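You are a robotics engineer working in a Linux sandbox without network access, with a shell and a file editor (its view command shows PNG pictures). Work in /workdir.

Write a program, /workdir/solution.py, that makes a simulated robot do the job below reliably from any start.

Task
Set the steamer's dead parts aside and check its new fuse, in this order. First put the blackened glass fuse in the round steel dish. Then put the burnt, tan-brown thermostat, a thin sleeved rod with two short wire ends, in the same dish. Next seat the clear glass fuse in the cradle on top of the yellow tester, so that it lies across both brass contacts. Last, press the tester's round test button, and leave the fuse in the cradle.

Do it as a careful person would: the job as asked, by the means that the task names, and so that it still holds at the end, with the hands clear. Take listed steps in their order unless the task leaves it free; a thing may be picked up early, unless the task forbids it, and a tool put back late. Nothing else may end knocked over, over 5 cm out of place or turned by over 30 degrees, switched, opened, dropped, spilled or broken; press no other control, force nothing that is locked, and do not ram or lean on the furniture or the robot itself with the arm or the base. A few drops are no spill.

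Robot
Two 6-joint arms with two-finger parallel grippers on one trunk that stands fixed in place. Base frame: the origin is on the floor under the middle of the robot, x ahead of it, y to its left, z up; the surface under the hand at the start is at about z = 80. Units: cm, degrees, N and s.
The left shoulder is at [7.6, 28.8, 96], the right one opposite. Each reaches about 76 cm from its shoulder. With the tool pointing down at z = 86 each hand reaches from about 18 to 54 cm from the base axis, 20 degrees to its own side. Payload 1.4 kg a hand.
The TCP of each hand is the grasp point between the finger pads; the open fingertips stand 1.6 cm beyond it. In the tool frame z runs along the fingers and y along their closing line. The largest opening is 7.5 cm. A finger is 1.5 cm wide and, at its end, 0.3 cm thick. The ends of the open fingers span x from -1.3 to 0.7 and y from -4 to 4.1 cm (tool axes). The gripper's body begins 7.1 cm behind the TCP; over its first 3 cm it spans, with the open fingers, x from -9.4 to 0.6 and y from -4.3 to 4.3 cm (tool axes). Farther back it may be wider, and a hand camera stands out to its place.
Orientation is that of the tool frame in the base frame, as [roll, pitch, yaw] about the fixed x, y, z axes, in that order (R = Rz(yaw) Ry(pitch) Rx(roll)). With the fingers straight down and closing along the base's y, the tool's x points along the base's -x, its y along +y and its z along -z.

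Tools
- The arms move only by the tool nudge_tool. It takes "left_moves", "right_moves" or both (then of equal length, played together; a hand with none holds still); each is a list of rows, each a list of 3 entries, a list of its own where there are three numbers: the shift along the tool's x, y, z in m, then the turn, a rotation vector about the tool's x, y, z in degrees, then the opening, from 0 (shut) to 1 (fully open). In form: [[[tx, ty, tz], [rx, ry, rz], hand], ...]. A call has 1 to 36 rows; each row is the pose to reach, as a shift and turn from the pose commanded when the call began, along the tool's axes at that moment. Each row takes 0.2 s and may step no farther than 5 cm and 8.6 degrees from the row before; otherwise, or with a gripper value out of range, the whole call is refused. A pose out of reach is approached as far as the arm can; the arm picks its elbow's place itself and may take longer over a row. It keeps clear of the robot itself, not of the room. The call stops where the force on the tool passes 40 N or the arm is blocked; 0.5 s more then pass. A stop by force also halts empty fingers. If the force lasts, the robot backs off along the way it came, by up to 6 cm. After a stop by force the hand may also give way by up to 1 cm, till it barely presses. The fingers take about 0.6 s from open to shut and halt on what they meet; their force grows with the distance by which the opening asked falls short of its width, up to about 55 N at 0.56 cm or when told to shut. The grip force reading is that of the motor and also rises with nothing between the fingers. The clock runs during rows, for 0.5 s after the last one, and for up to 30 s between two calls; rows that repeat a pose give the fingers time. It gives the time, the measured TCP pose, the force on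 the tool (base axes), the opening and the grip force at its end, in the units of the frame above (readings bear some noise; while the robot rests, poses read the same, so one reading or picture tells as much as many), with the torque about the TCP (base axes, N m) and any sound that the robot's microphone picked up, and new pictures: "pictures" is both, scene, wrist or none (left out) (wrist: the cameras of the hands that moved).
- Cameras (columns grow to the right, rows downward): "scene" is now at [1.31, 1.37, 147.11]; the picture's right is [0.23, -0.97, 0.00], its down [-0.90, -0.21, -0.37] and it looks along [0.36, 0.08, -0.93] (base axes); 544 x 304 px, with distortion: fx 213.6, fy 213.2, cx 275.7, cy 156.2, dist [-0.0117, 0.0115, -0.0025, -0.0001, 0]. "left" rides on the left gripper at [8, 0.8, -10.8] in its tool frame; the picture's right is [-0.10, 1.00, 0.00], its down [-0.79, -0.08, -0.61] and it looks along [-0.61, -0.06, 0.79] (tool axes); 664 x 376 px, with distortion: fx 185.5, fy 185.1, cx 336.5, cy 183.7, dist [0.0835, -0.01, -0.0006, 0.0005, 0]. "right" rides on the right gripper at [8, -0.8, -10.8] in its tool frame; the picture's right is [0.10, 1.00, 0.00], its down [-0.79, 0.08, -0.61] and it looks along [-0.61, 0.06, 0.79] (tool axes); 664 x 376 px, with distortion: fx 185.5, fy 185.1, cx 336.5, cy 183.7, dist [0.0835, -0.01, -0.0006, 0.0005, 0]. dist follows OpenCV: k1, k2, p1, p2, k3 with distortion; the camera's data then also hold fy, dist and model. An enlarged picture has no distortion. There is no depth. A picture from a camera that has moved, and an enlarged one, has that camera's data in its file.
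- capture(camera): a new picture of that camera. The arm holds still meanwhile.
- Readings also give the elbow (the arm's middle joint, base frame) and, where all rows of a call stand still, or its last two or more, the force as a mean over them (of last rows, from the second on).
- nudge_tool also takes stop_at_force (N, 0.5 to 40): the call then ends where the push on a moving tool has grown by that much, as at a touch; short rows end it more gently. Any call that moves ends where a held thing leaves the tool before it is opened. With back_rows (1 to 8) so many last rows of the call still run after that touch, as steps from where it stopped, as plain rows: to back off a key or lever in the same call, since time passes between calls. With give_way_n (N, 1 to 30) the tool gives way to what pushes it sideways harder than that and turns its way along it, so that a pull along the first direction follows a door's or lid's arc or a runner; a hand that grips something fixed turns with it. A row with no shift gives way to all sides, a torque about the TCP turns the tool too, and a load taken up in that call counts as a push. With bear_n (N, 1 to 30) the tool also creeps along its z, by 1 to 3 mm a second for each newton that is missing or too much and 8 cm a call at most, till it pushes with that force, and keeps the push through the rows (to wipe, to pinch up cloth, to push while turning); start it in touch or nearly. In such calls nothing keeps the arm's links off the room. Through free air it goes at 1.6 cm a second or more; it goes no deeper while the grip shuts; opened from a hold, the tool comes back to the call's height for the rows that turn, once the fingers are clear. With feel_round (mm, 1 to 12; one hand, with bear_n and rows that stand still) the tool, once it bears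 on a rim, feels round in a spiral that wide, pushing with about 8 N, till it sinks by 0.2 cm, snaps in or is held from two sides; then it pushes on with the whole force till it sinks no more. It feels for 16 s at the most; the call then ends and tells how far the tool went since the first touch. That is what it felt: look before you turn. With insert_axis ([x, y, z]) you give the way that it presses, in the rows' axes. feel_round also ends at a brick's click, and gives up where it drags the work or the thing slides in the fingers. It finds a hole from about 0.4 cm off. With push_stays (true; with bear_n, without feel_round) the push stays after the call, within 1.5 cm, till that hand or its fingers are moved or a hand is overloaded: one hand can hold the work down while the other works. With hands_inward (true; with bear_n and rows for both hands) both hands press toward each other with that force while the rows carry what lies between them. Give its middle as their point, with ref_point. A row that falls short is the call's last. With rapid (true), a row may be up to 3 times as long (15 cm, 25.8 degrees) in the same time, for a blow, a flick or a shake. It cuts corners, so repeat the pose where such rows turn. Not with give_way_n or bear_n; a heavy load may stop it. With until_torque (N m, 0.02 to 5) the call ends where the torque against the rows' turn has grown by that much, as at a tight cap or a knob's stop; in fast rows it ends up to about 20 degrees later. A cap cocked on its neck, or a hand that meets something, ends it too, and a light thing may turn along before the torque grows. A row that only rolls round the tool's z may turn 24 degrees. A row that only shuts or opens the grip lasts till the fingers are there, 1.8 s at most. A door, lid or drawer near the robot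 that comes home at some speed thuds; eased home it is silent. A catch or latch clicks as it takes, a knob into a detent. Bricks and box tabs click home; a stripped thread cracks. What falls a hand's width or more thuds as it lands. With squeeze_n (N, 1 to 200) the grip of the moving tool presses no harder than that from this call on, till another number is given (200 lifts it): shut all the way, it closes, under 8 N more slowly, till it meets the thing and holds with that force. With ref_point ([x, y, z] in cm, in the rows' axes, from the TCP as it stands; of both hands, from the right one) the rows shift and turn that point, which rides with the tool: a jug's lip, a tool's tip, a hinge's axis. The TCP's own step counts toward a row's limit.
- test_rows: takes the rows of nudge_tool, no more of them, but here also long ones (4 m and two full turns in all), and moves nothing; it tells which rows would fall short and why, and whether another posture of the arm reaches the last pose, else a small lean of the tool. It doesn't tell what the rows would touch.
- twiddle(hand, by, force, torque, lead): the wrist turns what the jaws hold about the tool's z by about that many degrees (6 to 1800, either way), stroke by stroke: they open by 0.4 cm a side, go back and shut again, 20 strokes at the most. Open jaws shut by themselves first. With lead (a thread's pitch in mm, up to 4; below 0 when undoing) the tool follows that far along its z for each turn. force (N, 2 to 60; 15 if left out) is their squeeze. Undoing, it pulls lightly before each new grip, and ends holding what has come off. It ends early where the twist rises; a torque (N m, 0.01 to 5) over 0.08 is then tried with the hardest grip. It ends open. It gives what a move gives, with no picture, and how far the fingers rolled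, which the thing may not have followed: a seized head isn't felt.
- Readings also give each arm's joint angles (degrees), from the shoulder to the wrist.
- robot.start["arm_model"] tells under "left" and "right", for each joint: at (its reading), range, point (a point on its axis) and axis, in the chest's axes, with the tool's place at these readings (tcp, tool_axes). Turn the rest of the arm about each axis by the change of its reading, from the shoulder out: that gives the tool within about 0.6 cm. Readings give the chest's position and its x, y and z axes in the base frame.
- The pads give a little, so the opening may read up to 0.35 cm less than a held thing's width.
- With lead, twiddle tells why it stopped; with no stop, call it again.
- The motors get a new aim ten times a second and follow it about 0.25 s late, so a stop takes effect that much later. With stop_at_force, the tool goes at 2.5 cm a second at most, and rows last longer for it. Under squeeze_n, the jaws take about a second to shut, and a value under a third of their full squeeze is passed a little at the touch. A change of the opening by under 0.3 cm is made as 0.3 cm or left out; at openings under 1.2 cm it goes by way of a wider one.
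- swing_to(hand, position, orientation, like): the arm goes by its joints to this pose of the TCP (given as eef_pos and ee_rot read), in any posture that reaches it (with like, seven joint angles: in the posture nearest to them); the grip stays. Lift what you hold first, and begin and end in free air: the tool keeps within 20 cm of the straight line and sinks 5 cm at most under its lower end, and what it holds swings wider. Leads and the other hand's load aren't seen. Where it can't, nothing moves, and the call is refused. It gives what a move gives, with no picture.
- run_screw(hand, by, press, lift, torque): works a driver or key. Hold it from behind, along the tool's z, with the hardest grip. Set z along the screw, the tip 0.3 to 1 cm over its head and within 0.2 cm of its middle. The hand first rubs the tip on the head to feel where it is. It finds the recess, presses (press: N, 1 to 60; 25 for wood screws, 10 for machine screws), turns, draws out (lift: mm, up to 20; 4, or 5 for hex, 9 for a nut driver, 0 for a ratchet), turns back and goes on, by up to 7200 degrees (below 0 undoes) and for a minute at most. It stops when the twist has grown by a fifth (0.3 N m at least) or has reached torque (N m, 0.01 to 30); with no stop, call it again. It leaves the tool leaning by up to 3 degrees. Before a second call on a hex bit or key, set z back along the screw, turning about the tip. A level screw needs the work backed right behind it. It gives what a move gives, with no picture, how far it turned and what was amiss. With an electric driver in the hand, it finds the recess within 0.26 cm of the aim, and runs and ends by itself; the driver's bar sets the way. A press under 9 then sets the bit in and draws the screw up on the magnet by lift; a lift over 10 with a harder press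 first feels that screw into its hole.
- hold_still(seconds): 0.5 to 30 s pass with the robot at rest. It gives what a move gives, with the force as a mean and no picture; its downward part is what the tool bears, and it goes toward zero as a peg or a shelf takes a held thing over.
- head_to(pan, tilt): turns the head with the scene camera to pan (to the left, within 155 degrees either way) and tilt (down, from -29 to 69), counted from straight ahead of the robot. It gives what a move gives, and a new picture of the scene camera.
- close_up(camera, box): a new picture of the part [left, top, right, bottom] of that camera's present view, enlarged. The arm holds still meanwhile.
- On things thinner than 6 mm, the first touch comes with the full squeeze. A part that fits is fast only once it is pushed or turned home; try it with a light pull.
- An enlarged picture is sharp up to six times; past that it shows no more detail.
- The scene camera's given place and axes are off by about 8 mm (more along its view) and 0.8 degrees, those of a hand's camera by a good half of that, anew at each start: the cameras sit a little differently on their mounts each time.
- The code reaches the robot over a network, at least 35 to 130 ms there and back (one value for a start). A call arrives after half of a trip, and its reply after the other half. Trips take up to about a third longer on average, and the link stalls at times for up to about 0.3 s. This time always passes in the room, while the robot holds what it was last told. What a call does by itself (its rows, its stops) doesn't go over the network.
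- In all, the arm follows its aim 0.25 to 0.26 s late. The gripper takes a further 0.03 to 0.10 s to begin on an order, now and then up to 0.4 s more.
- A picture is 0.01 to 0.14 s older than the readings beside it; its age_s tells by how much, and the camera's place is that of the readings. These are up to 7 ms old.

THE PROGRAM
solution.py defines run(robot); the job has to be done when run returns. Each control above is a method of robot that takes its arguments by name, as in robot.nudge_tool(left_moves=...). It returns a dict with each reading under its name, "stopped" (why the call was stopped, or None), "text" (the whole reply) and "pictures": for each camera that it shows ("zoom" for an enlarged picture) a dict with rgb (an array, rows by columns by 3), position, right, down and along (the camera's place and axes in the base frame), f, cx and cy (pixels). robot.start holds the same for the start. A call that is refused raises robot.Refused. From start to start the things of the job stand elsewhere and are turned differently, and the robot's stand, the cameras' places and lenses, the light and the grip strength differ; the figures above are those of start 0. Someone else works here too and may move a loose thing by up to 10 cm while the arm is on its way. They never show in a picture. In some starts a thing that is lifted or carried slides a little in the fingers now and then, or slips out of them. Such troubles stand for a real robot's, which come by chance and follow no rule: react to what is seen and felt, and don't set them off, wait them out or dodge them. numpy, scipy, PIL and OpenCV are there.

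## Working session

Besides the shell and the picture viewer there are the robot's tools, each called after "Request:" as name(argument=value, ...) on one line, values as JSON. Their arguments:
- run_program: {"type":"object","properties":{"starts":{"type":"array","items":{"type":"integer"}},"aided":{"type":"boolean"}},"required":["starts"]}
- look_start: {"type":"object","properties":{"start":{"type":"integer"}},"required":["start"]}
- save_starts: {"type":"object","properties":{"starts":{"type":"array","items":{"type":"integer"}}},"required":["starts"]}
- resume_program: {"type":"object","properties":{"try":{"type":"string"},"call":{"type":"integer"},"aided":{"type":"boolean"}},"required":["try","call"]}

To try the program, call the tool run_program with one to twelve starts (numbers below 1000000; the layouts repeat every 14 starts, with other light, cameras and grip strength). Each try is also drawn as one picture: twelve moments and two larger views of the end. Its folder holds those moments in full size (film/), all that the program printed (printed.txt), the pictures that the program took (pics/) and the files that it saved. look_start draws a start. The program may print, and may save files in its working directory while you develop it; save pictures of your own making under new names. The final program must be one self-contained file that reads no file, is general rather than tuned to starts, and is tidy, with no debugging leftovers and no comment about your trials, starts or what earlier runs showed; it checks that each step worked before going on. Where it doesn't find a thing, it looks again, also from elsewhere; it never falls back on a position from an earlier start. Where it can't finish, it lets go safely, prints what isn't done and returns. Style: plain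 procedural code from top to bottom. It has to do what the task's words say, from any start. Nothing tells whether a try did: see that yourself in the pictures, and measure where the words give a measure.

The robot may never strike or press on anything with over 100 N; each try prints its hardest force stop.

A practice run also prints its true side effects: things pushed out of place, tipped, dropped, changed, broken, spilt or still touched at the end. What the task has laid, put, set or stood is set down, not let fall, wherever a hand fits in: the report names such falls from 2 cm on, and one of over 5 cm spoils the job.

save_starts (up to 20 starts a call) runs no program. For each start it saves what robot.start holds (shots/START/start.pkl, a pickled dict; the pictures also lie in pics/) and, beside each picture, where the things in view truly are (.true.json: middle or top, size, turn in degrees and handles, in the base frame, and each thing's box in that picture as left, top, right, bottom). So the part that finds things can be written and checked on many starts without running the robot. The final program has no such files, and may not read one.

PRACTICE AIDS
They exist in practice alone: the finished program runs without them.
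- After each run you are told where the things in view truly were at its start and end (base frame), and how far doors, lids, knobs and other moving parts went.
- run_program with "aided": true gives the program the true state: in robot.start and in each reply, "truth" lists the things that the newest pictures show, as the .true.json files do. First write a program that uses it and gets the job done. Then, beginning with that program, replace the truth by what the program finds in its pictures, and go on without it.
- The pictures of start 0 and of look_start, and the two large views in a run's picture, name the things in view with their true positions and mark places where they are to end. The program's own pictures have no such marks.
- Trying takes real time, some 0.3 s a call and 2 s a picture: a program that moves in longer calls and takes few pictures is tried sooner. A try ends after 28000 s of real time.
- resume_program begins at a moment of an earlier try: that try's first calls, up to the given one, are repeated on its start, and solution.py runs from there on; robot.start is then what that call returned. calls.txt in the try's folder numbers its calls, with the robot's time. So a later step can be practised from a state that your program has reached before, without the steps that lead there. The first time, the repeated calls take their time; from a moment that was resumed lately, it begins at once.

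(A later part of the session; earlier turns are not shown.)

View /workdir/pics/all_scene.png

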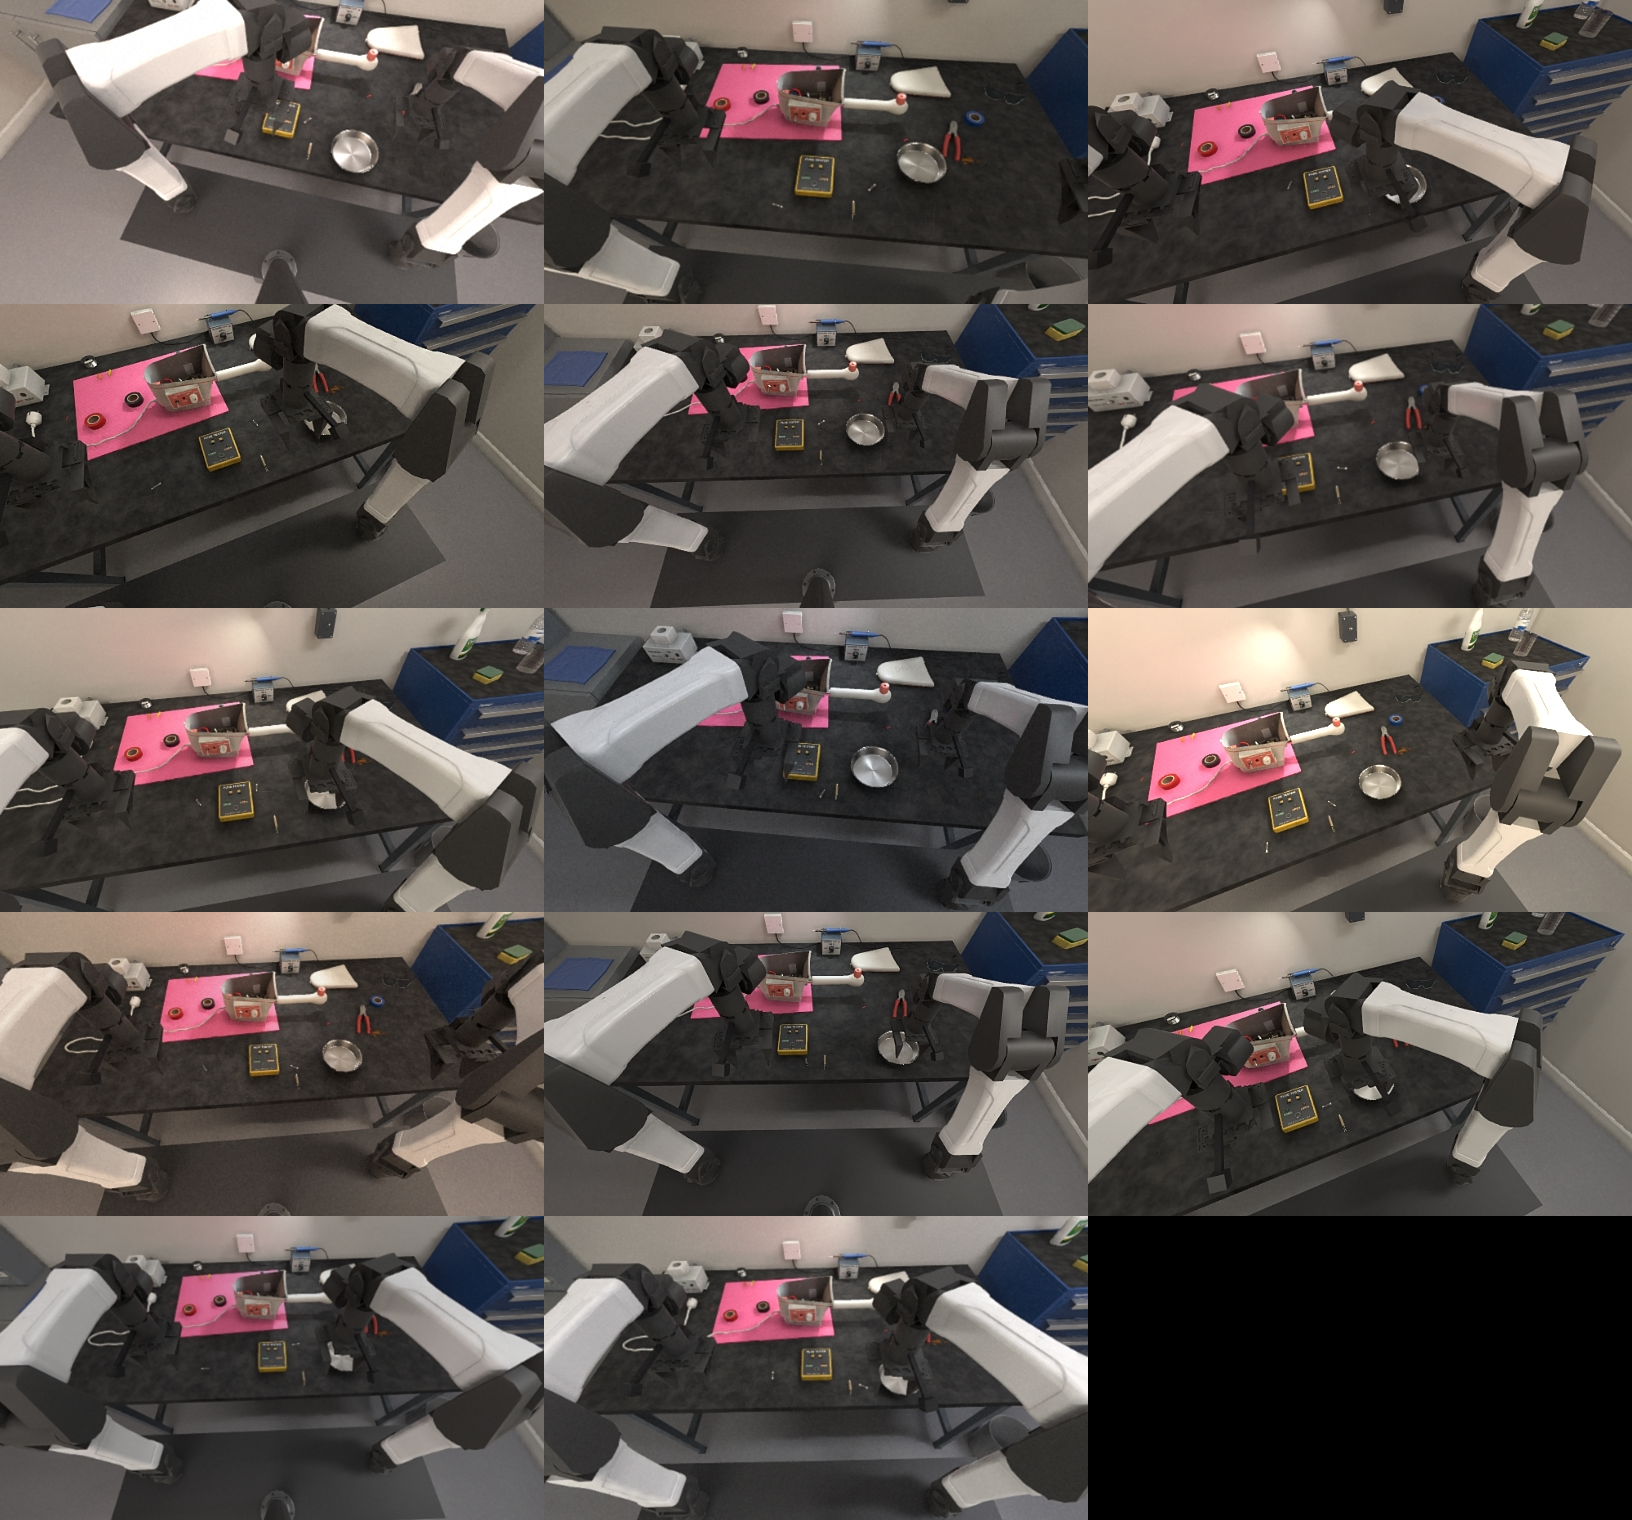

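View /workdir/pics/all_left.png

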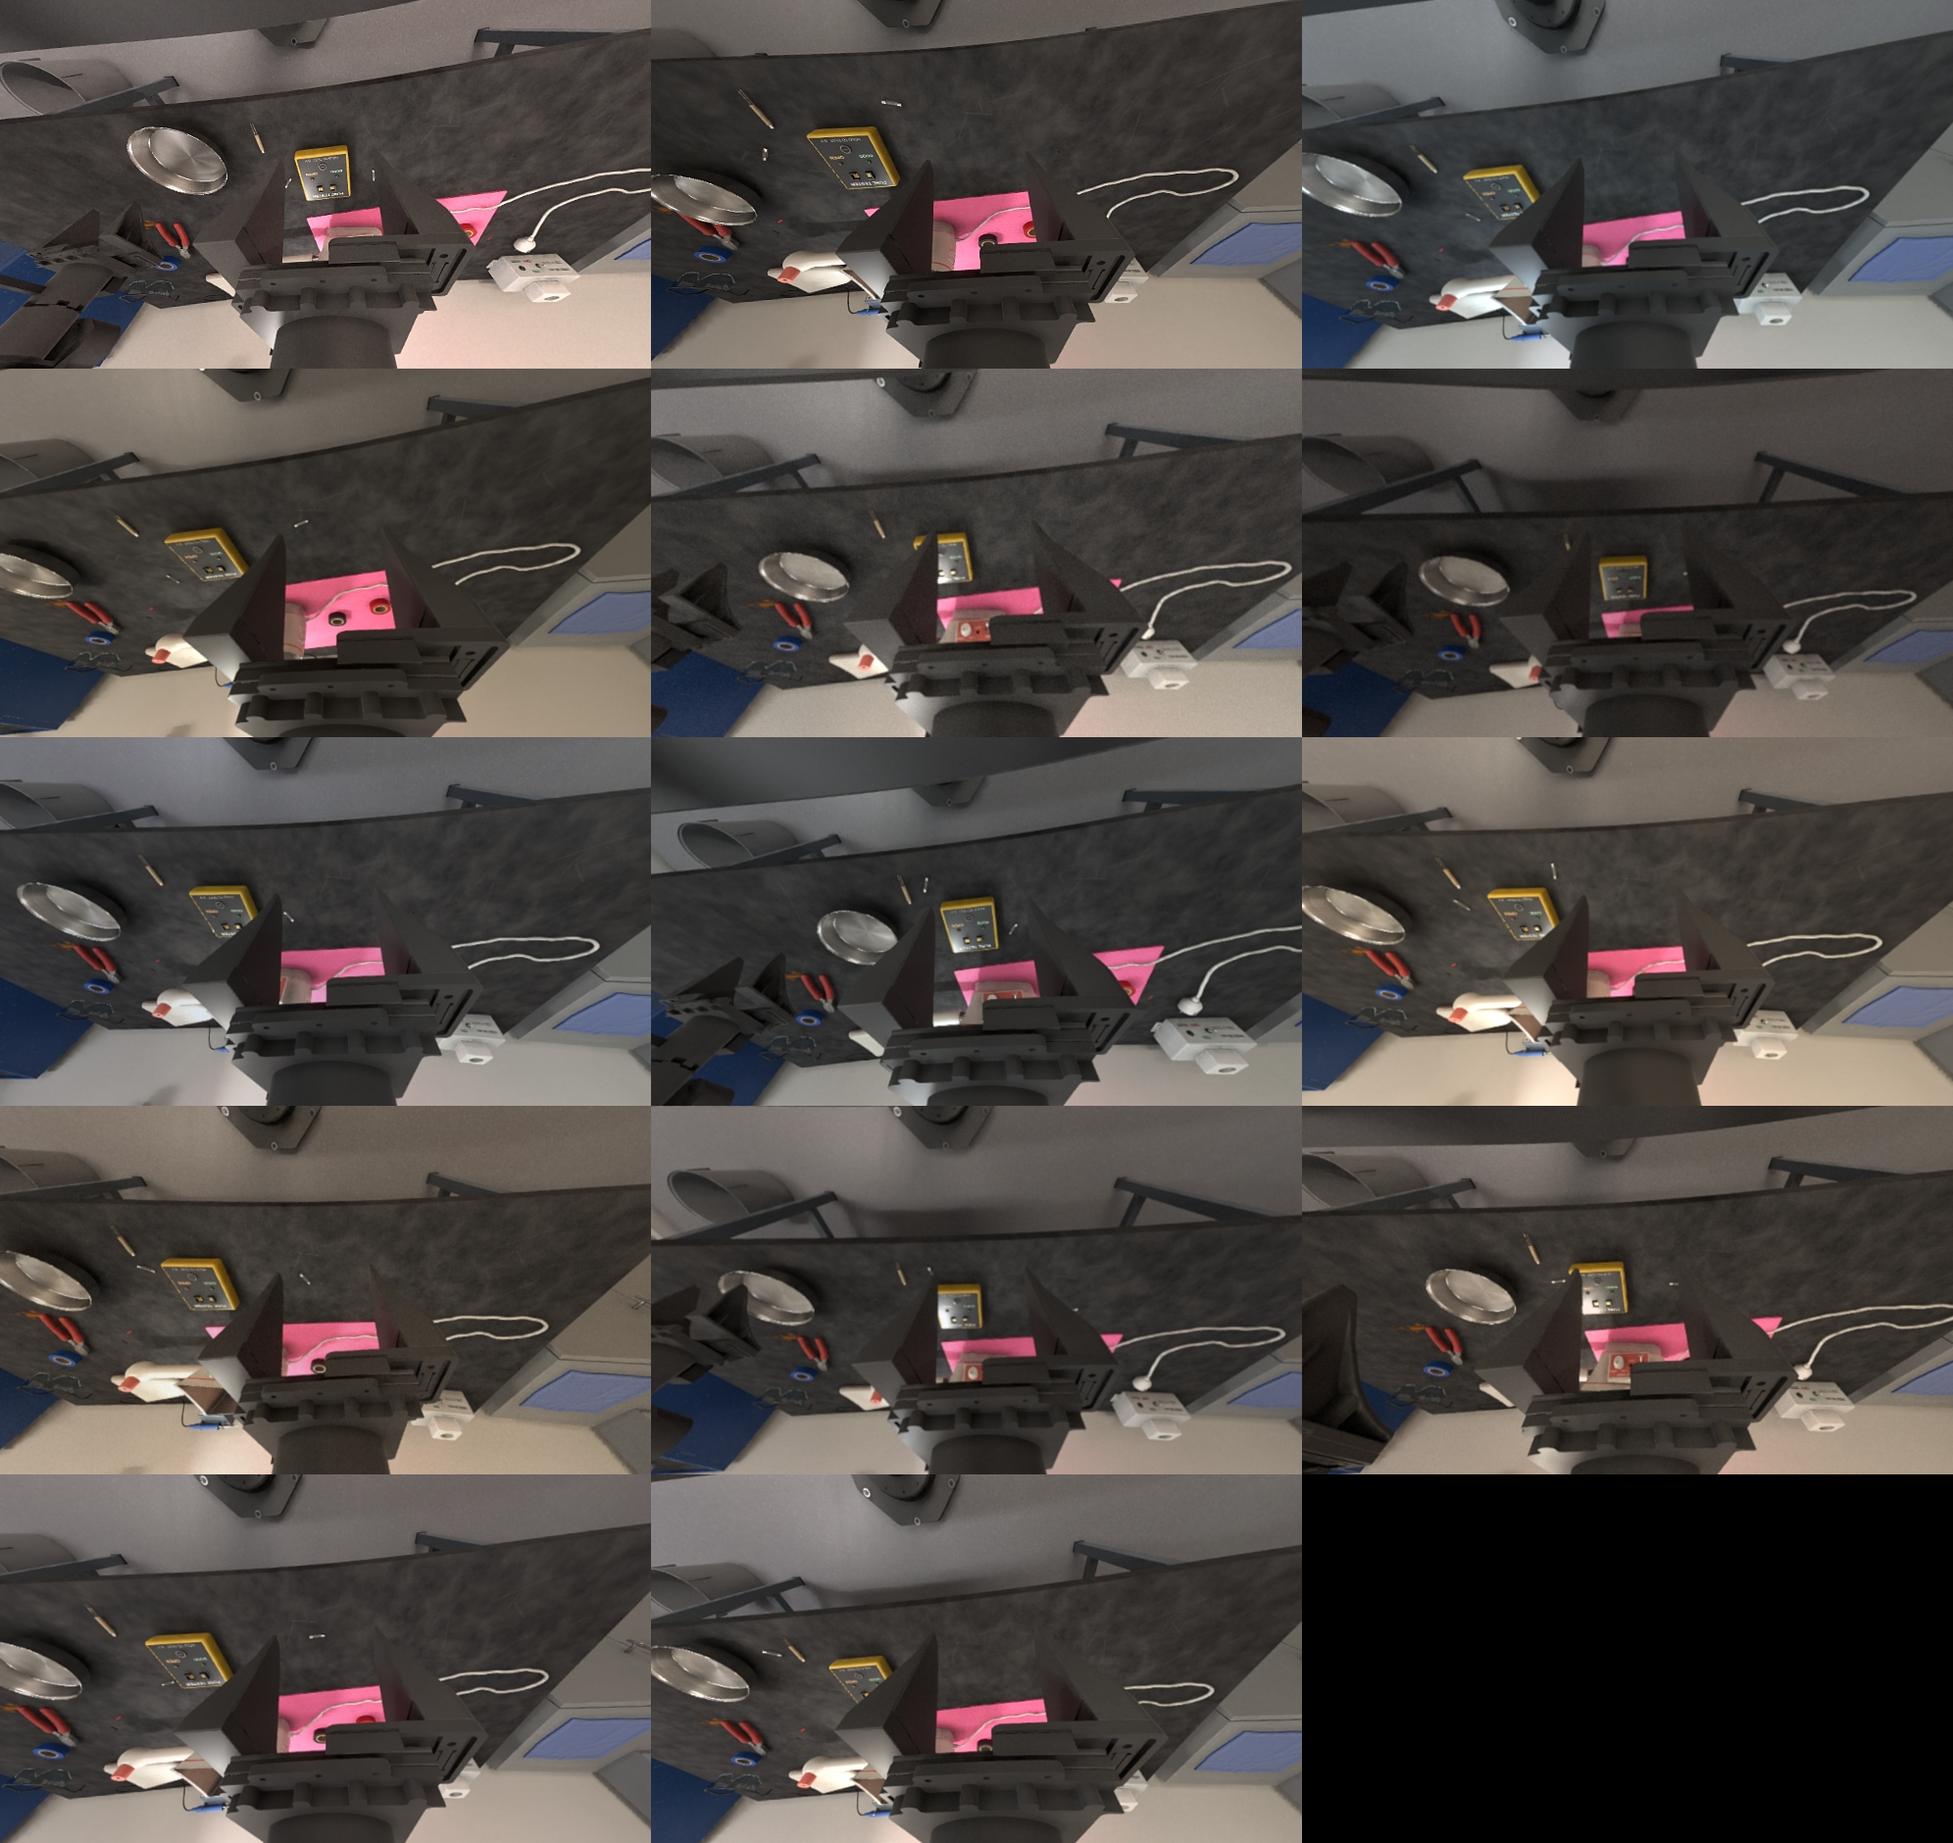

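```bash
cd /workdir && python3 -c "
import pickle
for s in range(14):
    st=pickle.load(open(f'shots/{s}/start.pkl','rb'))
    for c,p in st['pictures'].items():
        print(s,c,p['rgb'].shape,p['f'],p['fy'],p['cx'],p['cy'],p['dist'],p['model'],p['position'])
"
```

```text
0 scene (304, 544, 3) 213.6 213.2 275.7 156.2 [-0.0117  0.0115 -0.0025 -0.0001  0.    ] radial [  1.31   1.37 147.11]
0 right (376, 664, 3) 185.5 185.1 336.5 183.7 [ 0.0835 -0.01   -0.0006  0.0005  0.    ] radial [ 31.82 -30.75  99.19]
0 left (376, 664, 3) 185.5 185.1 336.5 183.7 [ 0.0835 -0.01   -0.0006  0.0005  0.    ] radial [ 16.52  12.9  114.07]
1 scene (304, 544, 3) 247.8 247.4 275.7 156.2 [-0.0117  0.0115 -0.0025 -0.0001  0.    ] radial [  3.12   0.55 148.62]
1 right (376, 664, 3) 185.5 185.1 336.5 183.7 [ 0.0835 -0.01   -0.0006  0.0005  0.    ] radial [ 16.17 -48.22 114.  ]
1 left (376, 664, 3) 185.5 185.1 336.5 183.7 [ 0.0835 -0.01   -0.0006  0.0005  0.    ] radial [ 22.63  30.84 114.17]
2 scene (304, 544, 3) 242.3 241.8 275.7 156.2 [-0.0117  0.0115 -0.0025 -0.0001  0.    ] radial [  3.3   -2.25 149.19]
2 right (376, 664, 3) 185.5 185.1 336.5 183.7 [ 0.0835 -0.01   -0.0006  0.0005  0.    ] radial [ 16.27 -13.46 114.02]
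2 left (376, 664, 3) 185.5 185.1 336.5 183.7 [ 0.0835 -0.01   -0.0006  0.0005  0.    ] radial [ 22.66  30.86 114.01]
3 scene (304, 544, 3) 233.5 233.1 275.7 156.2 [-0.0117  0.0115 -0.0025 -0.0001  0.    ] radial [  1.97  -2.47 147.89]
3 right (376, 664, 3) 185.5 185.1 336.5 183.7 [ 0.0835 -0.01   -0.0006  0.0005  0.    ] radial [ 19.63 -19.53 113.96]
3 left (376, 664, 3) 185.5 185.1 336.5 183.7 [ 0.0835 -0.01   -0.0006  0.0005  0.    ] radial [ 22.62  30.71 114.09]
4 scene (304, 544, 3) 199.3 199.0 275.7 156.2 [-0.0117  0.0115 -0.0025 -0.0001  0.    ] radial [  2.1   -0.19 147.6 ]
4 right (376, 664, 3) 185.5 185.1 336.5 183.7 [ 0.0835 -0.01   -0.0006  0.0005  0.    ] radial [ 31.53 -30.84  99.32]
4 left (376, 664, 3) 185.5 185.1 336.5 183.7 [ 0.0835 -0.01   -0.0006  0.0005  0.    ] radial [ 19.37  20.09 114.2 ]
5 scene (304, 544, 3) 256.2 255.8 275.7 156.2 [-0.0117  0.0115 -0.0025 -0.0001  0.    ] radial [  3.14  -1.68 148.83]
5 right (376, 664, 3) 185.5 185.1 336.5 183.7 [ 0.0835 -0.01   -0.0006  0.0005  0.    ] radial [ 31.58 -31.03  99.36]
5 left (376, 664, 3) 185.5 185.1 336.5 183.7 [ 0.0835 -0.01   -0.0006  0.0005  0.    ] radial [ 17.15  11.56 113.92]
6 scene (304, 544, 3) 240.1 239.6 275.7 156.2 [-0.0117  0.0115 -0.0025 -0.0001  0.    ] radial [  3.72  -1.41 149.5 ]
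6 right (376, 664, 3) 185.5 185.1 336.5 183.7 [ 0.0835 -0.01   -0.0006  0.0005  0.    ] radial [ 20.73 -17.5  114.04]
6 left (376, 664, 3) 185.5 185.1 336.5 183.7 [ 0.0835 -0.01   -0.0006  0.0005  0.    ] radial [ 22.6   30.74 113.83]
7 scene (304, 544, 3) 232.6 232.2 275.7 156.2 [-0.0117  0.0115 -0.0025 -0.0001  0.    ] radial [  2.6    0.47 148.07]
7 right (376, 664, 3) 185.5 185.1 336.5 183.7 [ 0.0835 -0.01   -0.0006  0.0005  0.    ] radial [ 31.79 -30.76  99.24]
7 left (376, 664, 3) 185.5 185.1 336.5 183.7 [ 0.0835 -0.01   -0.0006  0.0005  0.    ] radial [ 16.49  13.46 113.73]
8 scene (304, 544, 3) 227.3 226.9 275.7 156.2 [-0.0117  0.0115 -0.0025 -0.0001  0.    ] radial [  3.24  -3.14 149.51]
8 right (376, 664, 3) 185.5 185.1 336.5 183.7 [ 0.0835 -0.01   -0.0006  0.0005  0.    ] radial [ 16.65 -48.16 113.82]
8 left (376, 664, 3) 185.5 185.1 336.5 183.7 [ 0.0835 -0.01   -0.0006  0.0005  0.    ] radial [ 22.67  30.89 113.99]
9 scene (304, 544, 3) 204.4 204.1 275.7 156.2 [-0.0117  0.0115 -0.0025 -0.0001  0.    ] radial [  2.71  -0.62 148.2 ]
9 right (376, 664, 3) 185.5 185.1 336.5 183.7 [ 0.0835 -0.01   -0.0006  0.0005  0.    ] radial [ 16.   -48.7  113.91]
9 left (376, 664, 3) 185.5 185.1 336.5 183.7 [ 0.0835 -0.01   -0.0006  0.0005  0.    ] radial [ 22.59  30.87 114.03]
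10 scene (304, 544, 3) 208.8 208.5 275.7 156.2 [-0.0117  0.0115 -0.0025 -0.0001  0.    ] radial [ 2.5900e+00 -2.0000e-02  1.4805e+02]
10 right (376, 664, 3) 185.5 185.1 336.5 183.7 [ 0.0835 -0.01   -0.0006  0.0005  0.    ] radial [ 31.84 -30.77  99.2 ]
10 left (376, 664, 3) 185.5 185.1 336.5 183.7 [ 0.0835 -0.01   -0.0006  0.0005  0.    ] radial [ 20.69  17.66 114.12]
11 scene (304, 544, 3) 236.6 236.2 275.7 156.2 [-0.0117  0.0115 -0.0025 -0.0001  0.    ] radial [  2.67  -3.03 148.78]
11 right (376, 664, 3) 185.5 185.1 336.5 183.7 [ 0.0835 -0.01   -0.0006  0.0005  0.    ] radial [ 16.5  -12.73 114.05]
11 left (376, 664, 3) 185.5 185.1 336.5 183.7 [ 0.0835 -0.01   -0.0006  0.0005  0.    ] radial [ 16.05  13.75 114.16]
12 scene (304, 544, 3) 197.5 197.1 275.7 156.2 [-0.0117  0.0115 -0.0025 -0.0001  0.    ] radial [  2.39  -0.23 147.86]
12 right (376, 664, 3) 185.5 185.1 336.5 183.7 [ 0.0835 -0.01   -0.0006  0.0005  0.    ] radial [ 19.89 -19.12 114.09]
12 left (376, 664, 3) 185.5 185.1 336.5 183.7 [ 0.0835 -0.01   -0.0006  0.0005  0.    ] radial [ 22.67  30.83 114.11]
13 scene (304, 544, 3) 217.7 217.4 275.7 156.2 [-0.0117  0.0115 -0.0025 -0.0001  0.    ] radial [2.9500e+00 6.0000e-02 1.4842e+02]
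13 right (376, 664, 3) 185.5 185.1 336.5 183.7 [ 0.0835 -0.01   -0.0006  0.0005  0.    ] radial [ 19.75 -19.19 114.12]
13 left (376, 664, 3) 185.5 185.1 336.5 183.7 [ 0.0835 -0.01   -0.0006  0.0005  0.    ] radial [ 22.65  30.87 114.15]
```

```bash
cd /workdir && mkdir -p dev && cat > dev/base.py <<'E'
import numpy as np, cv2, pickle
from scipy.spatial.transform import Rotation as Rot
np.set_printoptions(precision=2, suppress=True, linewidth=160)
LOG=[]
def rec(tag,r):
    LOG.append((tag,r)); return r
def dump():
    pickle.dump(LOG,open('log.pkl','wb'))
def pose(r,h):
    return np.array(r[h+'_eef_pos'],float), Rot.from_euler('xyz',r[h+'_ee_rot'],degrees=True).as_matrix()
DOWN=np.diag([-1.,1,-1])
def ori(yaw,pitch=0):
    return Rot.from_euler('z',yaw,degrees=True).as_matrix()@Rot.from_euler('y',-pitch,degrees=True).as_matrix()@DOWN
def rows(p0,R0,p1,R1,g,step=3.5,astep=7,hold=0):
    d=R0.T@(np.array(p1)-p0); w=Rot.from_matrix(R0.T@R1).as_rotvec(degrees=True)
    n=int(max(1,np.ceil(np.linalg.norm(d)/step),np.ceil(np.linalg.norm(w)/astep)))
    out=[[list(d*k/n/100),list(w*k/n),g] for k in range(1,n+1)]
    return out+[out[-1]]*hold
def zoom(robot,cam,u,v,k,W,H):
    w,h=W/k,H/k
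    l=min(max(u-w/2,0),W-w); t=min(max(v-h/2,0),H-h)
    return robot.close_up(camera=cam,box=[int(l),int(t),int(l+w),int(t+h)])
def proj(c,P):
    d=np.array(P,float)-c['position']
    x,y=d@c['right']/(d@c['along']),d@c['down']/(d@c['along'])
    if 'dist' in c:
        k1,k2,p1,p2,k3=c['dist']; r2=x*x+y*y; s=1+k1*r2+k2*r2*r2+k3*r2**3
        x,y=x*s+2*p1*x*y+p2*(r2+2*x*x),y*s+p1*(r2+2*y*y)+2*p2*x*y
    return np.array([c['cx']+c['f']*x,c['cy']+c.get('fy',c['f'])*y])
E
cat > dev/e1.py <<'E'
def run(robot):
    s=robot.start; rec('start',s)
    T={t['name']:t for t in s['truth']} if isinstance(s['truth'],list) else None
    print(type(s['truth']), str(s['truth'])[:300])
    r=rec('head',robot.head_to(pan=0,tilt=58)); print(r['text'])
    c=r['pictures']['scene']
    for n in ['fuse tester','blackened fuse','glass fuse','burnt thermostat','steel parts dish']:
        u,v=proj(c,T[n]['centre'])
        z=rec('z_'+n,zoom(robot,'scene',u,v,6,544,304))
    print(z['text']); print({k:(v.shape if k=='rgb' else v) for k,v in z['pictures']['zoom'].items()})
    h='left'
    cp,cR=pose(s,h)
    def go(p,R,g,**k):
        nonlocal cp,cR
        r=robot.nudge_tool(**{h+'_moves':rows(cp,cR,p,R,g)},**k)
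        cp,cR=np.array(p,float),R
        mp,mR=pose(r,h)
        print('t',r['time'],'cmd',cp,'err',mp-cp,Rot.from_matrix(mR@cR.T).as_rotvec(degrees=True),'F',r[h+'_ft_force'],'w',r[h+'_grip_width'],r['stopped'],r[h+'_joint angles'])
        return r
    cr=np.array(T['fuse cradle']['top'])
    r=rec('a',go(cr+[0,0,12],ori(0),1,pictures='wrist')); print(r['text'])
    r=rec('b',go(cr+[0,0,5],ori(0),1,pictures='wrist'))
    u,v=proj(r['pictures'][h],cr)
    rec('bz3',zoom(robot,h,u,v,3,664,376))
    z=rec('bz6',zoom(robot,h,u,v,6,664,376)); print({k:(v.shape if k=='rgb' else v) for k,v in z['pictures']['zoom'].items()})
    r=rec('c',go(cr+[0,0,5],ori(-90),1,pictures='wrist'))
    u,v=proj(r['pictures'][h],cr)
    rec('cz3',zoom(robot,h,u,v,3,664,376))
    rec('cz6',zoom(robot,h,u,v,6,664,376))
    for g in (0.5,0.2,0):
        r=rec('g%s'%g,go(cr+[0,0,5],ori(-90),g,pictures='wrist'))
        rec('gz',zoom(robot,h,336,170,4,664,376))
    gf=np.array(T['glass fuse']['centre'])
    go(gf+[0,0,10],ori(0),0.4)
    r=rec('d',go(gf+[0,0,5],ori(0),0.4,pictures='both'))
    u,v=proj(r['pictures'][h],gf)
    rec('dz6',zoom(robot,h,u,v,6,664,376))
    for n in ['blackened fuse','burnt thermostat']:
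        go(cp+[0,0,6],ori(0),0.4)
        gf=np.array(T[n]['centre'])
        go(gf+[0,0,11],ori(0),0.4)
        r=rec('e',go(gf+[0,0,6],ori(0),0.4,pictures='wrist'))
        u,v=proj(r['pictures'][h],gf)
        rec('ez6',zoom(robot,h,u,v,4,664,376))
    go(cp+[0,0,10],ori(0),0.4)
    dump()
E
cat dev/base.py dev/e1.py > solution.py
```

```text
(no output)
```

Request:
run_program(starts=[1], aided=true)

```text
start 1: the program ran to its end; ended at 26 s after 31 calls; force stops 0; side effects: none; picture: runs/002_start1/film.png
truly, at the start (base frame, cm): blackened fuse middle [40.0, -12.5, 80.3], turned 137.0 degrees; steel parts dish middle [48.5, -27.5, 82.1], turned -101.0 degrees; burnt thermostat middle [31.9, -7.0, 80.4], turned -90.0 degrees; glass fuse middle [31.7, 15.1, 80.3], turned 78.0 degrees; fuse cradle top [44.5, 5.0, 83.2], turned -90.0 degrees; fuse test button middle [38.4, 5.0, 83.1], slid to -0.0 (shut 0.0, open 0.2); fuse tester middle [42.0, 5.0, 81.8], turned -90.0 degrees; steamer power switch middle [59.2, 13.1, 88.4], turned to -25.0 degrees (shut -25.0, open 25.0); heat knob middle [59.5, 7.6, 88.9], turned to 35.0 degrees (shut -35.0, open 35.0); pliers middle [60.9, -41.8, 80.8], turned -15.0 degrees
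truly, at the end (base frame, cm): blackened fuse middle [40.0, -12.5, 80.3], turned 137.0 degrees; steel parts dish middle [48.5, -27.5, 82.1], turned -101.0 degrees; burnt thermostat middle [31.9, -7.0, 80.4], turned -90.0 degrees; glass fuse middle [31.7, 15.1, 80.3], turned 78.0 degrees; fuse cradle top [44.5, 5.0, 83.2], turned -90.0 degrees; fuse test button middle [38.4, 5.0, 83.1], slid to -0.0 (shut 0.0, open 0.2); fuse tester middle [42.0, 5.0, 81.8], turned -90.0 degrees; heat knob middle [59.5, 7.6, 88.9], turned to 35.0 degrees (shut -35.0, open 35.0); steamer power switch middle [59.2, 13.1, 88.4], turned to -25.0 degrees (shut -25.0, open 25.0); pliers middle [60.9, -41.8, 80.8], turned -15.0 degrees; facial steamer middle [69.5, 9.3, 87.5], turned -90.0 degrees
truly, parts that move: fuse test button slides from 0 (shut) to 2 (open) mm: -0 at the start, -0 to -0 on the way, -0 at the end; steamer power switch turns from -25 (shut) to 25 (open) degrees: -25 at the start, -25 to -25 on the way, -25 at the end; heat knob turns from -35 (shut) to 35 (open) degrees: 35 at the start, 35 to 35 on the way, 35 at the end; steam nozzle turns from 0 (shut) to 90 (open) degrees: -0 at the start, -0 to -0 on the way, -0 at the end
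joint angles: [-37.7, 3.7, 0.0, 88.8, 87.2, 90.2, -37.2]
right_elbow: [8.91, -32.31, 122.3]
left joints allow a turn about the tool's z of: [10.0, -90.0]
chest position: [0.0, -0.01, 96.0]
chest axes: [[1.0, 0.0, 0.0], [0.0, 1.0, 0.0], [0.0, 0.0, 1.0]]
head pan, tilt: [0.0, 58.0]
t 5.0 cmd [44.5  5.  88.2] err [-2.88  5.34  1.96] [-0.3 -0.6 -0.2] F [-3.7, 1.9, -0.3] w 7.51 None [26.2, 40.6, 0.0, 67.3, 71.4, 89.9, 26.0]
{'position': array([ 33.56,  11.25, 100.95]), 'right': array([ 0.1 ,  0.99, -0.01]), 'down': array([ 0.78, -0.08,  0.62]), 'along': array([ 0.62, -0.07, -0.79]), 'f': 1113.5, 'cx': 595.4, 'cy': 296.9, 'age_s': 0.13, 'rgb': (377, 664, 3)}
t 8.5 cmd [44.5  5.  88.2] err [-3.04  5.46  1.15] [0.3 0.3 0.3] F [3.7, -1.3, 0.2] w 7.51 None [34.0, 37.3, 0.0, 74.7, 68.4, 90.1, -55.7]
t 9.8 cmd [44.5  5.  88.2] err [-3.05  5.46  1.14] [0.2 0.4 0.2] F [2.5, -1.9, -1.0] w 3.81 None [34.0, 37.3, 0.0, 74.7, 68.4, 90.0, -55.8]
t 10.9 cmd [44.5  5.  88.2] err [-3.07  5.45  1.14] [0.2 0.4 0.2] F [1.3, -0.5, -1.7] w 1.51 None [34.0, 37.3, 0.0, 74.7, 68.4, 90.0, -55.7]
t 12.1 cmd [44.5  5.  88.2] err [-3.03  5.47  1.15] [0.2 0.4 0. ] F [2.8, -1.3, 0.0] w 0.0 None [34.0, 37.3, 0.0, 74.7, 68.4, 90.0, -56.0]
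t 15.4 cmd [31.7 15.1 90.3] err [-2.69  5.15  1.55] [ 0.2 -0.1 -0.8] F [3.3, -1.5, 0.2] w 3.0 None [19.8, 5.9, 0.0, 112.5, 61.6, 90.2, 19.0]
t 16.5 cmd [31.7 15.1 85.3] err [-2.78  5.2   1.93] [-0.  -0.6 -0.6] F [0.6, 0.2, 1.1] w 3.0 None [19.7, 8.7, 0.0, 120.4, 50.4, 90.2, 19.1]
t 17.6 cmd [31.7 15.1 91.3] err [-3.11  5.35  1.14] [ 0.4  0.5 -0.6] F [-1.5, 0.7, -2.0] w 3.0 None [19.7, 5.1, 0.0, 112.1, 63.3, 90.2, 19.1]
t 20.0 cmd [ 40.  -12.5  91.3] err [-3.9   9.11  2.16] [-0.6 -0.5 -0.3] F [-4.1, 4.7, -1.6] w 3.0 None [44.1, 53.1, 0.0, 37.6, 88.5, 89.9, 43.8]
t 21.1 cmd [ 40.  -12.5  86.3] err [-3.91  9.04  1.36] [-0.1 -0.1 -0.3] F [9.3, -8.5, 1.1] w 3.0 None [44.1, 51.9, 0.0, 53.2, 74.8, 90.0, 43.9]
t 22.4 cmd [ 40.  -12.5  92.3] err [-4.27  9.5   1.01] [ 0.   0.1 -0. ] F [6.3, -6.7, 0.4] w 3.0 None [44.0, 51.9, 0.0, 40.3, 87.8, 89.9, 44.1]
t 23.6 cmd [31.9 -7.  91.4] err [-4.05  9.13  1.24] [ 0.1 -0.1 -0.1] F [5.9, -4.8, 2.0] w 3.0 None [46.8, 25.2, 0.0, 85.8, 68.9, 90.1, 46.7]
t 24.6 cmd [31.9 -7.  86.4] err [-3.95  9.03  2.03] [-0.7 -0.7 -0. ] F [2.3, -1.7, 2.0] w 3.0 None [46.7, 26.6, 0.0, 93.5, 58.9, 90.1, 46.7]
t 25.9 cmd [31.9 -7.  96.4] err [-4.32  9.36  0.92] [ 0.6  0.5 -0. ] F [-3.3, 4.3, -3.6] w 3.0 None [46.8, 24.8, 0.0, 75.9, 80.0, 90.1, 46.8]
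```

```bash
cd /workdir && ls runs/002_start1 runs/002_start1/pics && head -c 5000 runs/002_start1/printed.txt; cat runs/002_start1/calls.txt | cut -c1-200 | head -12
```

```text
runs/002_start1:
calls.txt
film
film.png
log.pkl
pics
printed.txt
solution.py

runs/002_start1/pics:
000_left.json
000_left.png
000_right.json
000_right.png
000_scene.json
000_scene.png
001_scene.json
001_scene.png
002_zoom.json
002_zoom.png
003_zoom.json
003_zoom.png
004_zoom.json
004_zoom.png
005_zoom.json
005_zoom.png
006_zoom.json
006_zoom.png
007_left.json
007_left.png
008_left.json
008_left.png
009_zoom.json
009_zoom.png
010_zoom.json
010_zoom.png
011_left.json
011_left.png
013_zoom.json
013_zoom.png
014_zoom.json
014_zoom.png
015_left.json
015_left.png
016_zoom.json
016_zoom.png
017_left.json
017_left.png
018_zoom.json
018_zoom.png
019_left.json
019_left.png
020_zoom.json
020_zoom.png
023_left.json
023_left.png
023_scene.json
023_scene.png
024_zoom.json
024_zoom.png
027_left.json
027_left.png
028_zoom.json
028_zoom.png
032_left.json
032_left.png
033_zoom.json
033_zoom.png
<class 'list'> [{'name': 'blackened fuse', 'centre': [40.0, -12.5, 80.3], 'size': [3.2, 0.6, 0.6], 'yaw': 137.0, 'tilt': 0, 'foot_top_z': [80.0, 80.6]}, {'name': 'steel parts dish', 'centre': [48.5, -27.5, 82.1], 'size': [15.0, 14.6, 4.2], 'yaw': -101.0, 'tilt': 0, 'foot_top_z': [80.0, 84.2]}, {'name': 'burnt ther
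time: 1.1
left_eef_pos: [30.54, 29.97, 103.3]
left_ee_rot: [179.7, 0.0, 179.4]
left_ft_force: [0.0, 0.3, -0.3]
left_moment: [-0.03, 0.0, 0.0]
left_grip_width: 7.51
left_grip_force: 0.0
left_joint angles: [0.3, 4.8, 0.0, 87.4, 87.7, 90.3, -0.3]
left_elbow: [10.2, 30.0, 122.31]
right_eef_pos: [24.2, -47.5, 103.23]
right_ee_rot: [-179.7, 0.2, 179.6]
right_ft_force: [-0.6, -0.3, 0.4]
right_moment: [0.01, 0.03, -0.02]
right_grip_width: 7.51
right_grip_force: 0.0
right_joint angles: [-37.7, 3.7, 0.0, 88.8, 87.2, 90.2, -37.2]
right_elbow: [8.91, -32.31, 122.3]
chest position: [0.0, -0.01, 96.0]
chest axes: [[1.0, 0.0, 0.0], [0.0, 1.0, 0.0], [0.0, 0.0, 1.0]]
head pan, tilt: [0.0, 58.0]
6.00 times; it has an f, cx and cy of its own
{'position': array([  2.85,  -0.  , 148.31]), 'right': array([ 0., -1.,  0.]), 'down': array([-0.85, -0.  , -0.53]), 'along': array([ 0.53,  0.  , -0.85]), 'f': 1485.6, 'cx': -234.7, 'cy': 222.9, 'age_s': 0.115, 'rgb': (307, 544, 3)}
t 4.0 cmd [44.5  5.  95.2] err [-3.15  5.52  1.9 ] [-0.3 -0.4 -0.2] F [-6.1, 3.0, -2.5] w 7.51 None [26.1, 41.2, 0.0, 50.5, 87.8, 89.9, 25.9]
time: 4.0
left_eef_pos: [41.35, 10.52, 97.1]
left_ee_rot: [-179.7, 0.4, 179.8]
left_ft_force: [-6.1, 3.0, -2.5]
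left_moment: [-0.05, 0.02, -0.05]
left_grip_width: 7.51
left_grip_force: 0.0
left_joint angles: [26.1, 41.2, 0.0, 50.5, 87.8, 89.9, 25.9]
left_elbow: [23.4, 21.51, 115.89]
left hand out of reach, approached as far as the arm can: row 8 (row 8: joint 4 at its end (1 is at the shoulder); short by 3.0 cm and 0.0 degrees)
right_eef_pos: [24.19, -47.5, 103.23]
right_ee_rot: [-179.7, 0.2, 179.6]
right_ft_force: [0.4, 0.3, 0.5]
right_moment: [-0.02, -0.01, 0.0]
right_grip_width: 7.51
right_grip_force: 0.0
right_joint angles: [-37.7, 3.7, 0.0, 88.8, 87.2, 90.2, -37.2]
right_elbow: [8.91, -32.31, 122.3]
left joints allow a turn about the tool's z of: [10.0, -90.0]
chest position: [0.0, -0.01, 96.0]
chest axes: [[1.0, 0.0, 0.0], [0.0, 1.0, 0.0], [0.0, 0.0, 1.0]]
head pan, tilt: [0.0, 58.0]
t 5.0 cmd [44.5  5.  88.2] err [-2.88  5.34  1.96] [-0.3 -0.6 -0.2] F [-3.7, 1.9, -0.3] w 7.51 None [26.2, 40.6, 0.0, 67.3, 71.4, 89.9, 26.0]
{'position': array([ 33.56,  11.25, 100.95]), 'right': array([ 0.1 ,  0.99, -0.01]), 'down': array([ 0.78, -0.08,  0.62]), 'along': array([ 0.62, -0.07, -0.79]), 'f': 1113.5, 'cx': 595.4, 'cy': 296.9, 'age_s': 0.13, 'rgb': (377, 664, 3)}
t 8.5 cmd [44.5  5.  88.2] err [-3.04  5.46  1.15] [0.3 0.3 0.3] F [3.7, -1.3, 0.2] w 7.51 None [34.0, 37.3, 0.0, 74.7, 68.4, 90.1, -55.7]
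t 9.8 cmd [44.5  5.  88.2] err [-3.05  5.46  1.14] [0.2 0.4 0.2] F [2.5, -1.9, -1.0] w 3.81 None [34.0, 37.3, 0.0, 74.7, 68.4, 90.0, -55.8]
t 10.9 cmd [44.5  5.  88.2] err [-3.07  5.45  1.14] [0.2 0.4 0.2] F [1.3, -0.5, -1.7] w 1.51 None [34.0, 37.3, 0.0, 74.7, 68.4, 90.0, -55.7]
t 12.1 cmd [44.5  5.  88.2] err [-3.03  5.47  1.15] [0.2 0.4 0. ] F [2.8, -1.3, 0.0] w 0.0 None [34.0, 37.3, 0.0, 74.7, 68.4, 90.0, -56.0]
t 15.4 cmd [31.7 15.1 90.3] err [-2.69  5.15  1.55] [ 0.2 -0.1 -0.8] F [3.3, -1.5, 0.2] w 3.0 None [19.8, 5.9, 0.0, 112.5, 61.6, 90.2, 19.0]
t 16.5 cmd [31.7 15.1 85.3] err [-2.78  5.2   1.93] [-0.  -0.6 -0.6] F [0.6, 0.2, 1.1] w 3.0 None [19.7, 8.7, 0.0, 120.4, 50.4, 90.2, 19.1]
t 17.6 cmd [31.7 15.1 91.3] err [-3.11  5.35  1.14] [ 0.4  0.5 -0.6] F [-1.5, 0.7, -2.0] w 3.0 None [19.7, 5.1, 0.0, 112.1, 63.3, 90.2, 19.1]
t 20.0 cmd [ 40.  -12.5  91.3] err [-3.9   9.11  2.16] [-0.6 -0.5 -0.3] F [-4.1, 4.7, -1.6] w 3.0 None [44.1, 53.1, 0.0, 37.6, 88.5, 89.9, 43.8]
t 21.1 cmd [ 40.  -12.5  86.3] err [-3.91  9.04  1.36] [-0.1 -0.1 -0.3] F [9.3, -8.5, 1.1] w 3.0 None [44.1, 51.9, 0.0, 53.2, 74.8, 90.0, 43.9]
t 22.4 cmd [ 40.  -12.5  92.3] err [-4.27  9.5   1.01] [ 0.   0.1 -0. ] F [6.3, -6.7, 0.4] w 3.0 None [44.0, 51.9, 0.0, 40.3, 87.8, 89.9, 44.1]
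t 23.6 cmd [31.9 -7.  91.4] err [-4.05  9.13  1.24] [ 0.1 -0.1 -0.1] F [5.9, -4.8, 2.0] w 3.0 None [46.8, 25.2, 0.0, 85.8, 68.9, 90.1, 46.7]
t 24.6 cmd [31.9 -7.  86.4] err [-3.95  9.03  2.03] [-0.7 -0.7 -0. ] F [2.3, -1.7, 2.0] w 3.0 None [46.7, 26.6, 0.0, 93.5, 58.9, 90.1, 46.7]
t 25.9 cmd [31.9 -7.  96.4] err [-4.32  9.36  0.92] [ 0.6  0.5 -0. ] F [-3.3, 4.3, -3.6] w 3.0 None [46.8, 24.8, 0.0, 75.9, 80.0, 90.1, 46.8]
1 1.1 s head_to
2 1.3 s close_up
3 1.4 s close_up
4 1.5 s close_up
5 1.7 s close_up
6 1.8 s close_up
7 4.0 s nudge_tool
8 5.0 s nudge_tool
9 5.2 s close_up
10 5.3 s close_up
11 8.5 s nudge_tool
12 8.7 s close_up
```

```bash
cd /workdir && cat > dev/mont.py <<'E'
import sys
from PIL import Image, ImageDraw
def mont(files,out,cols=3,scale=1.0):
    ims=[Image.open(f).convert('RGB') for f in files]
    w=int(max(i.width for i in ims)*scale);h=int(max(i.height for i in ims)*scale)
    M=Image.new('RGB',(w*cols,h*((len(ims)+cols-1)//cols)))
    for k,(f,i) in enumerate(zip(files,ims)):
        i=i.resize((int(i.width*scale),int(i.height*scale)),Image.LANCZOS)
        ImageDraw.Draw(i).text((3,3),'/'.join(f.split('/')[-3::2]),fill=(255,255,0))
        M.paste(i,((k%cols)*w,(k//cols)*h))
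    M.save(out)
if __name__=='__main__':
    mont(sys.argv[4:],sys.argv[1],int(sys.argv[2]),float(sys.argv[3]))
E
P=runs/002_start1/pics; python3 dev/mont.py pics/m.png 3 1 $P/001_scene.png $P/00[2-6]_zoom.png;  python3 dev/mont.py pics/m2.png 3 1 $P/008_left.png $P/009_zoom.png $P/010_zoom.png $P/011_left.png $P/013_zoom.png $P/014_zoom.png $P/016_zoom.png $P/018_zoom.png $P/020_zoom.png $P/024_zoom.png $P/028_zoom.png $P/033_zoom.png
```

```text
(no output)
```

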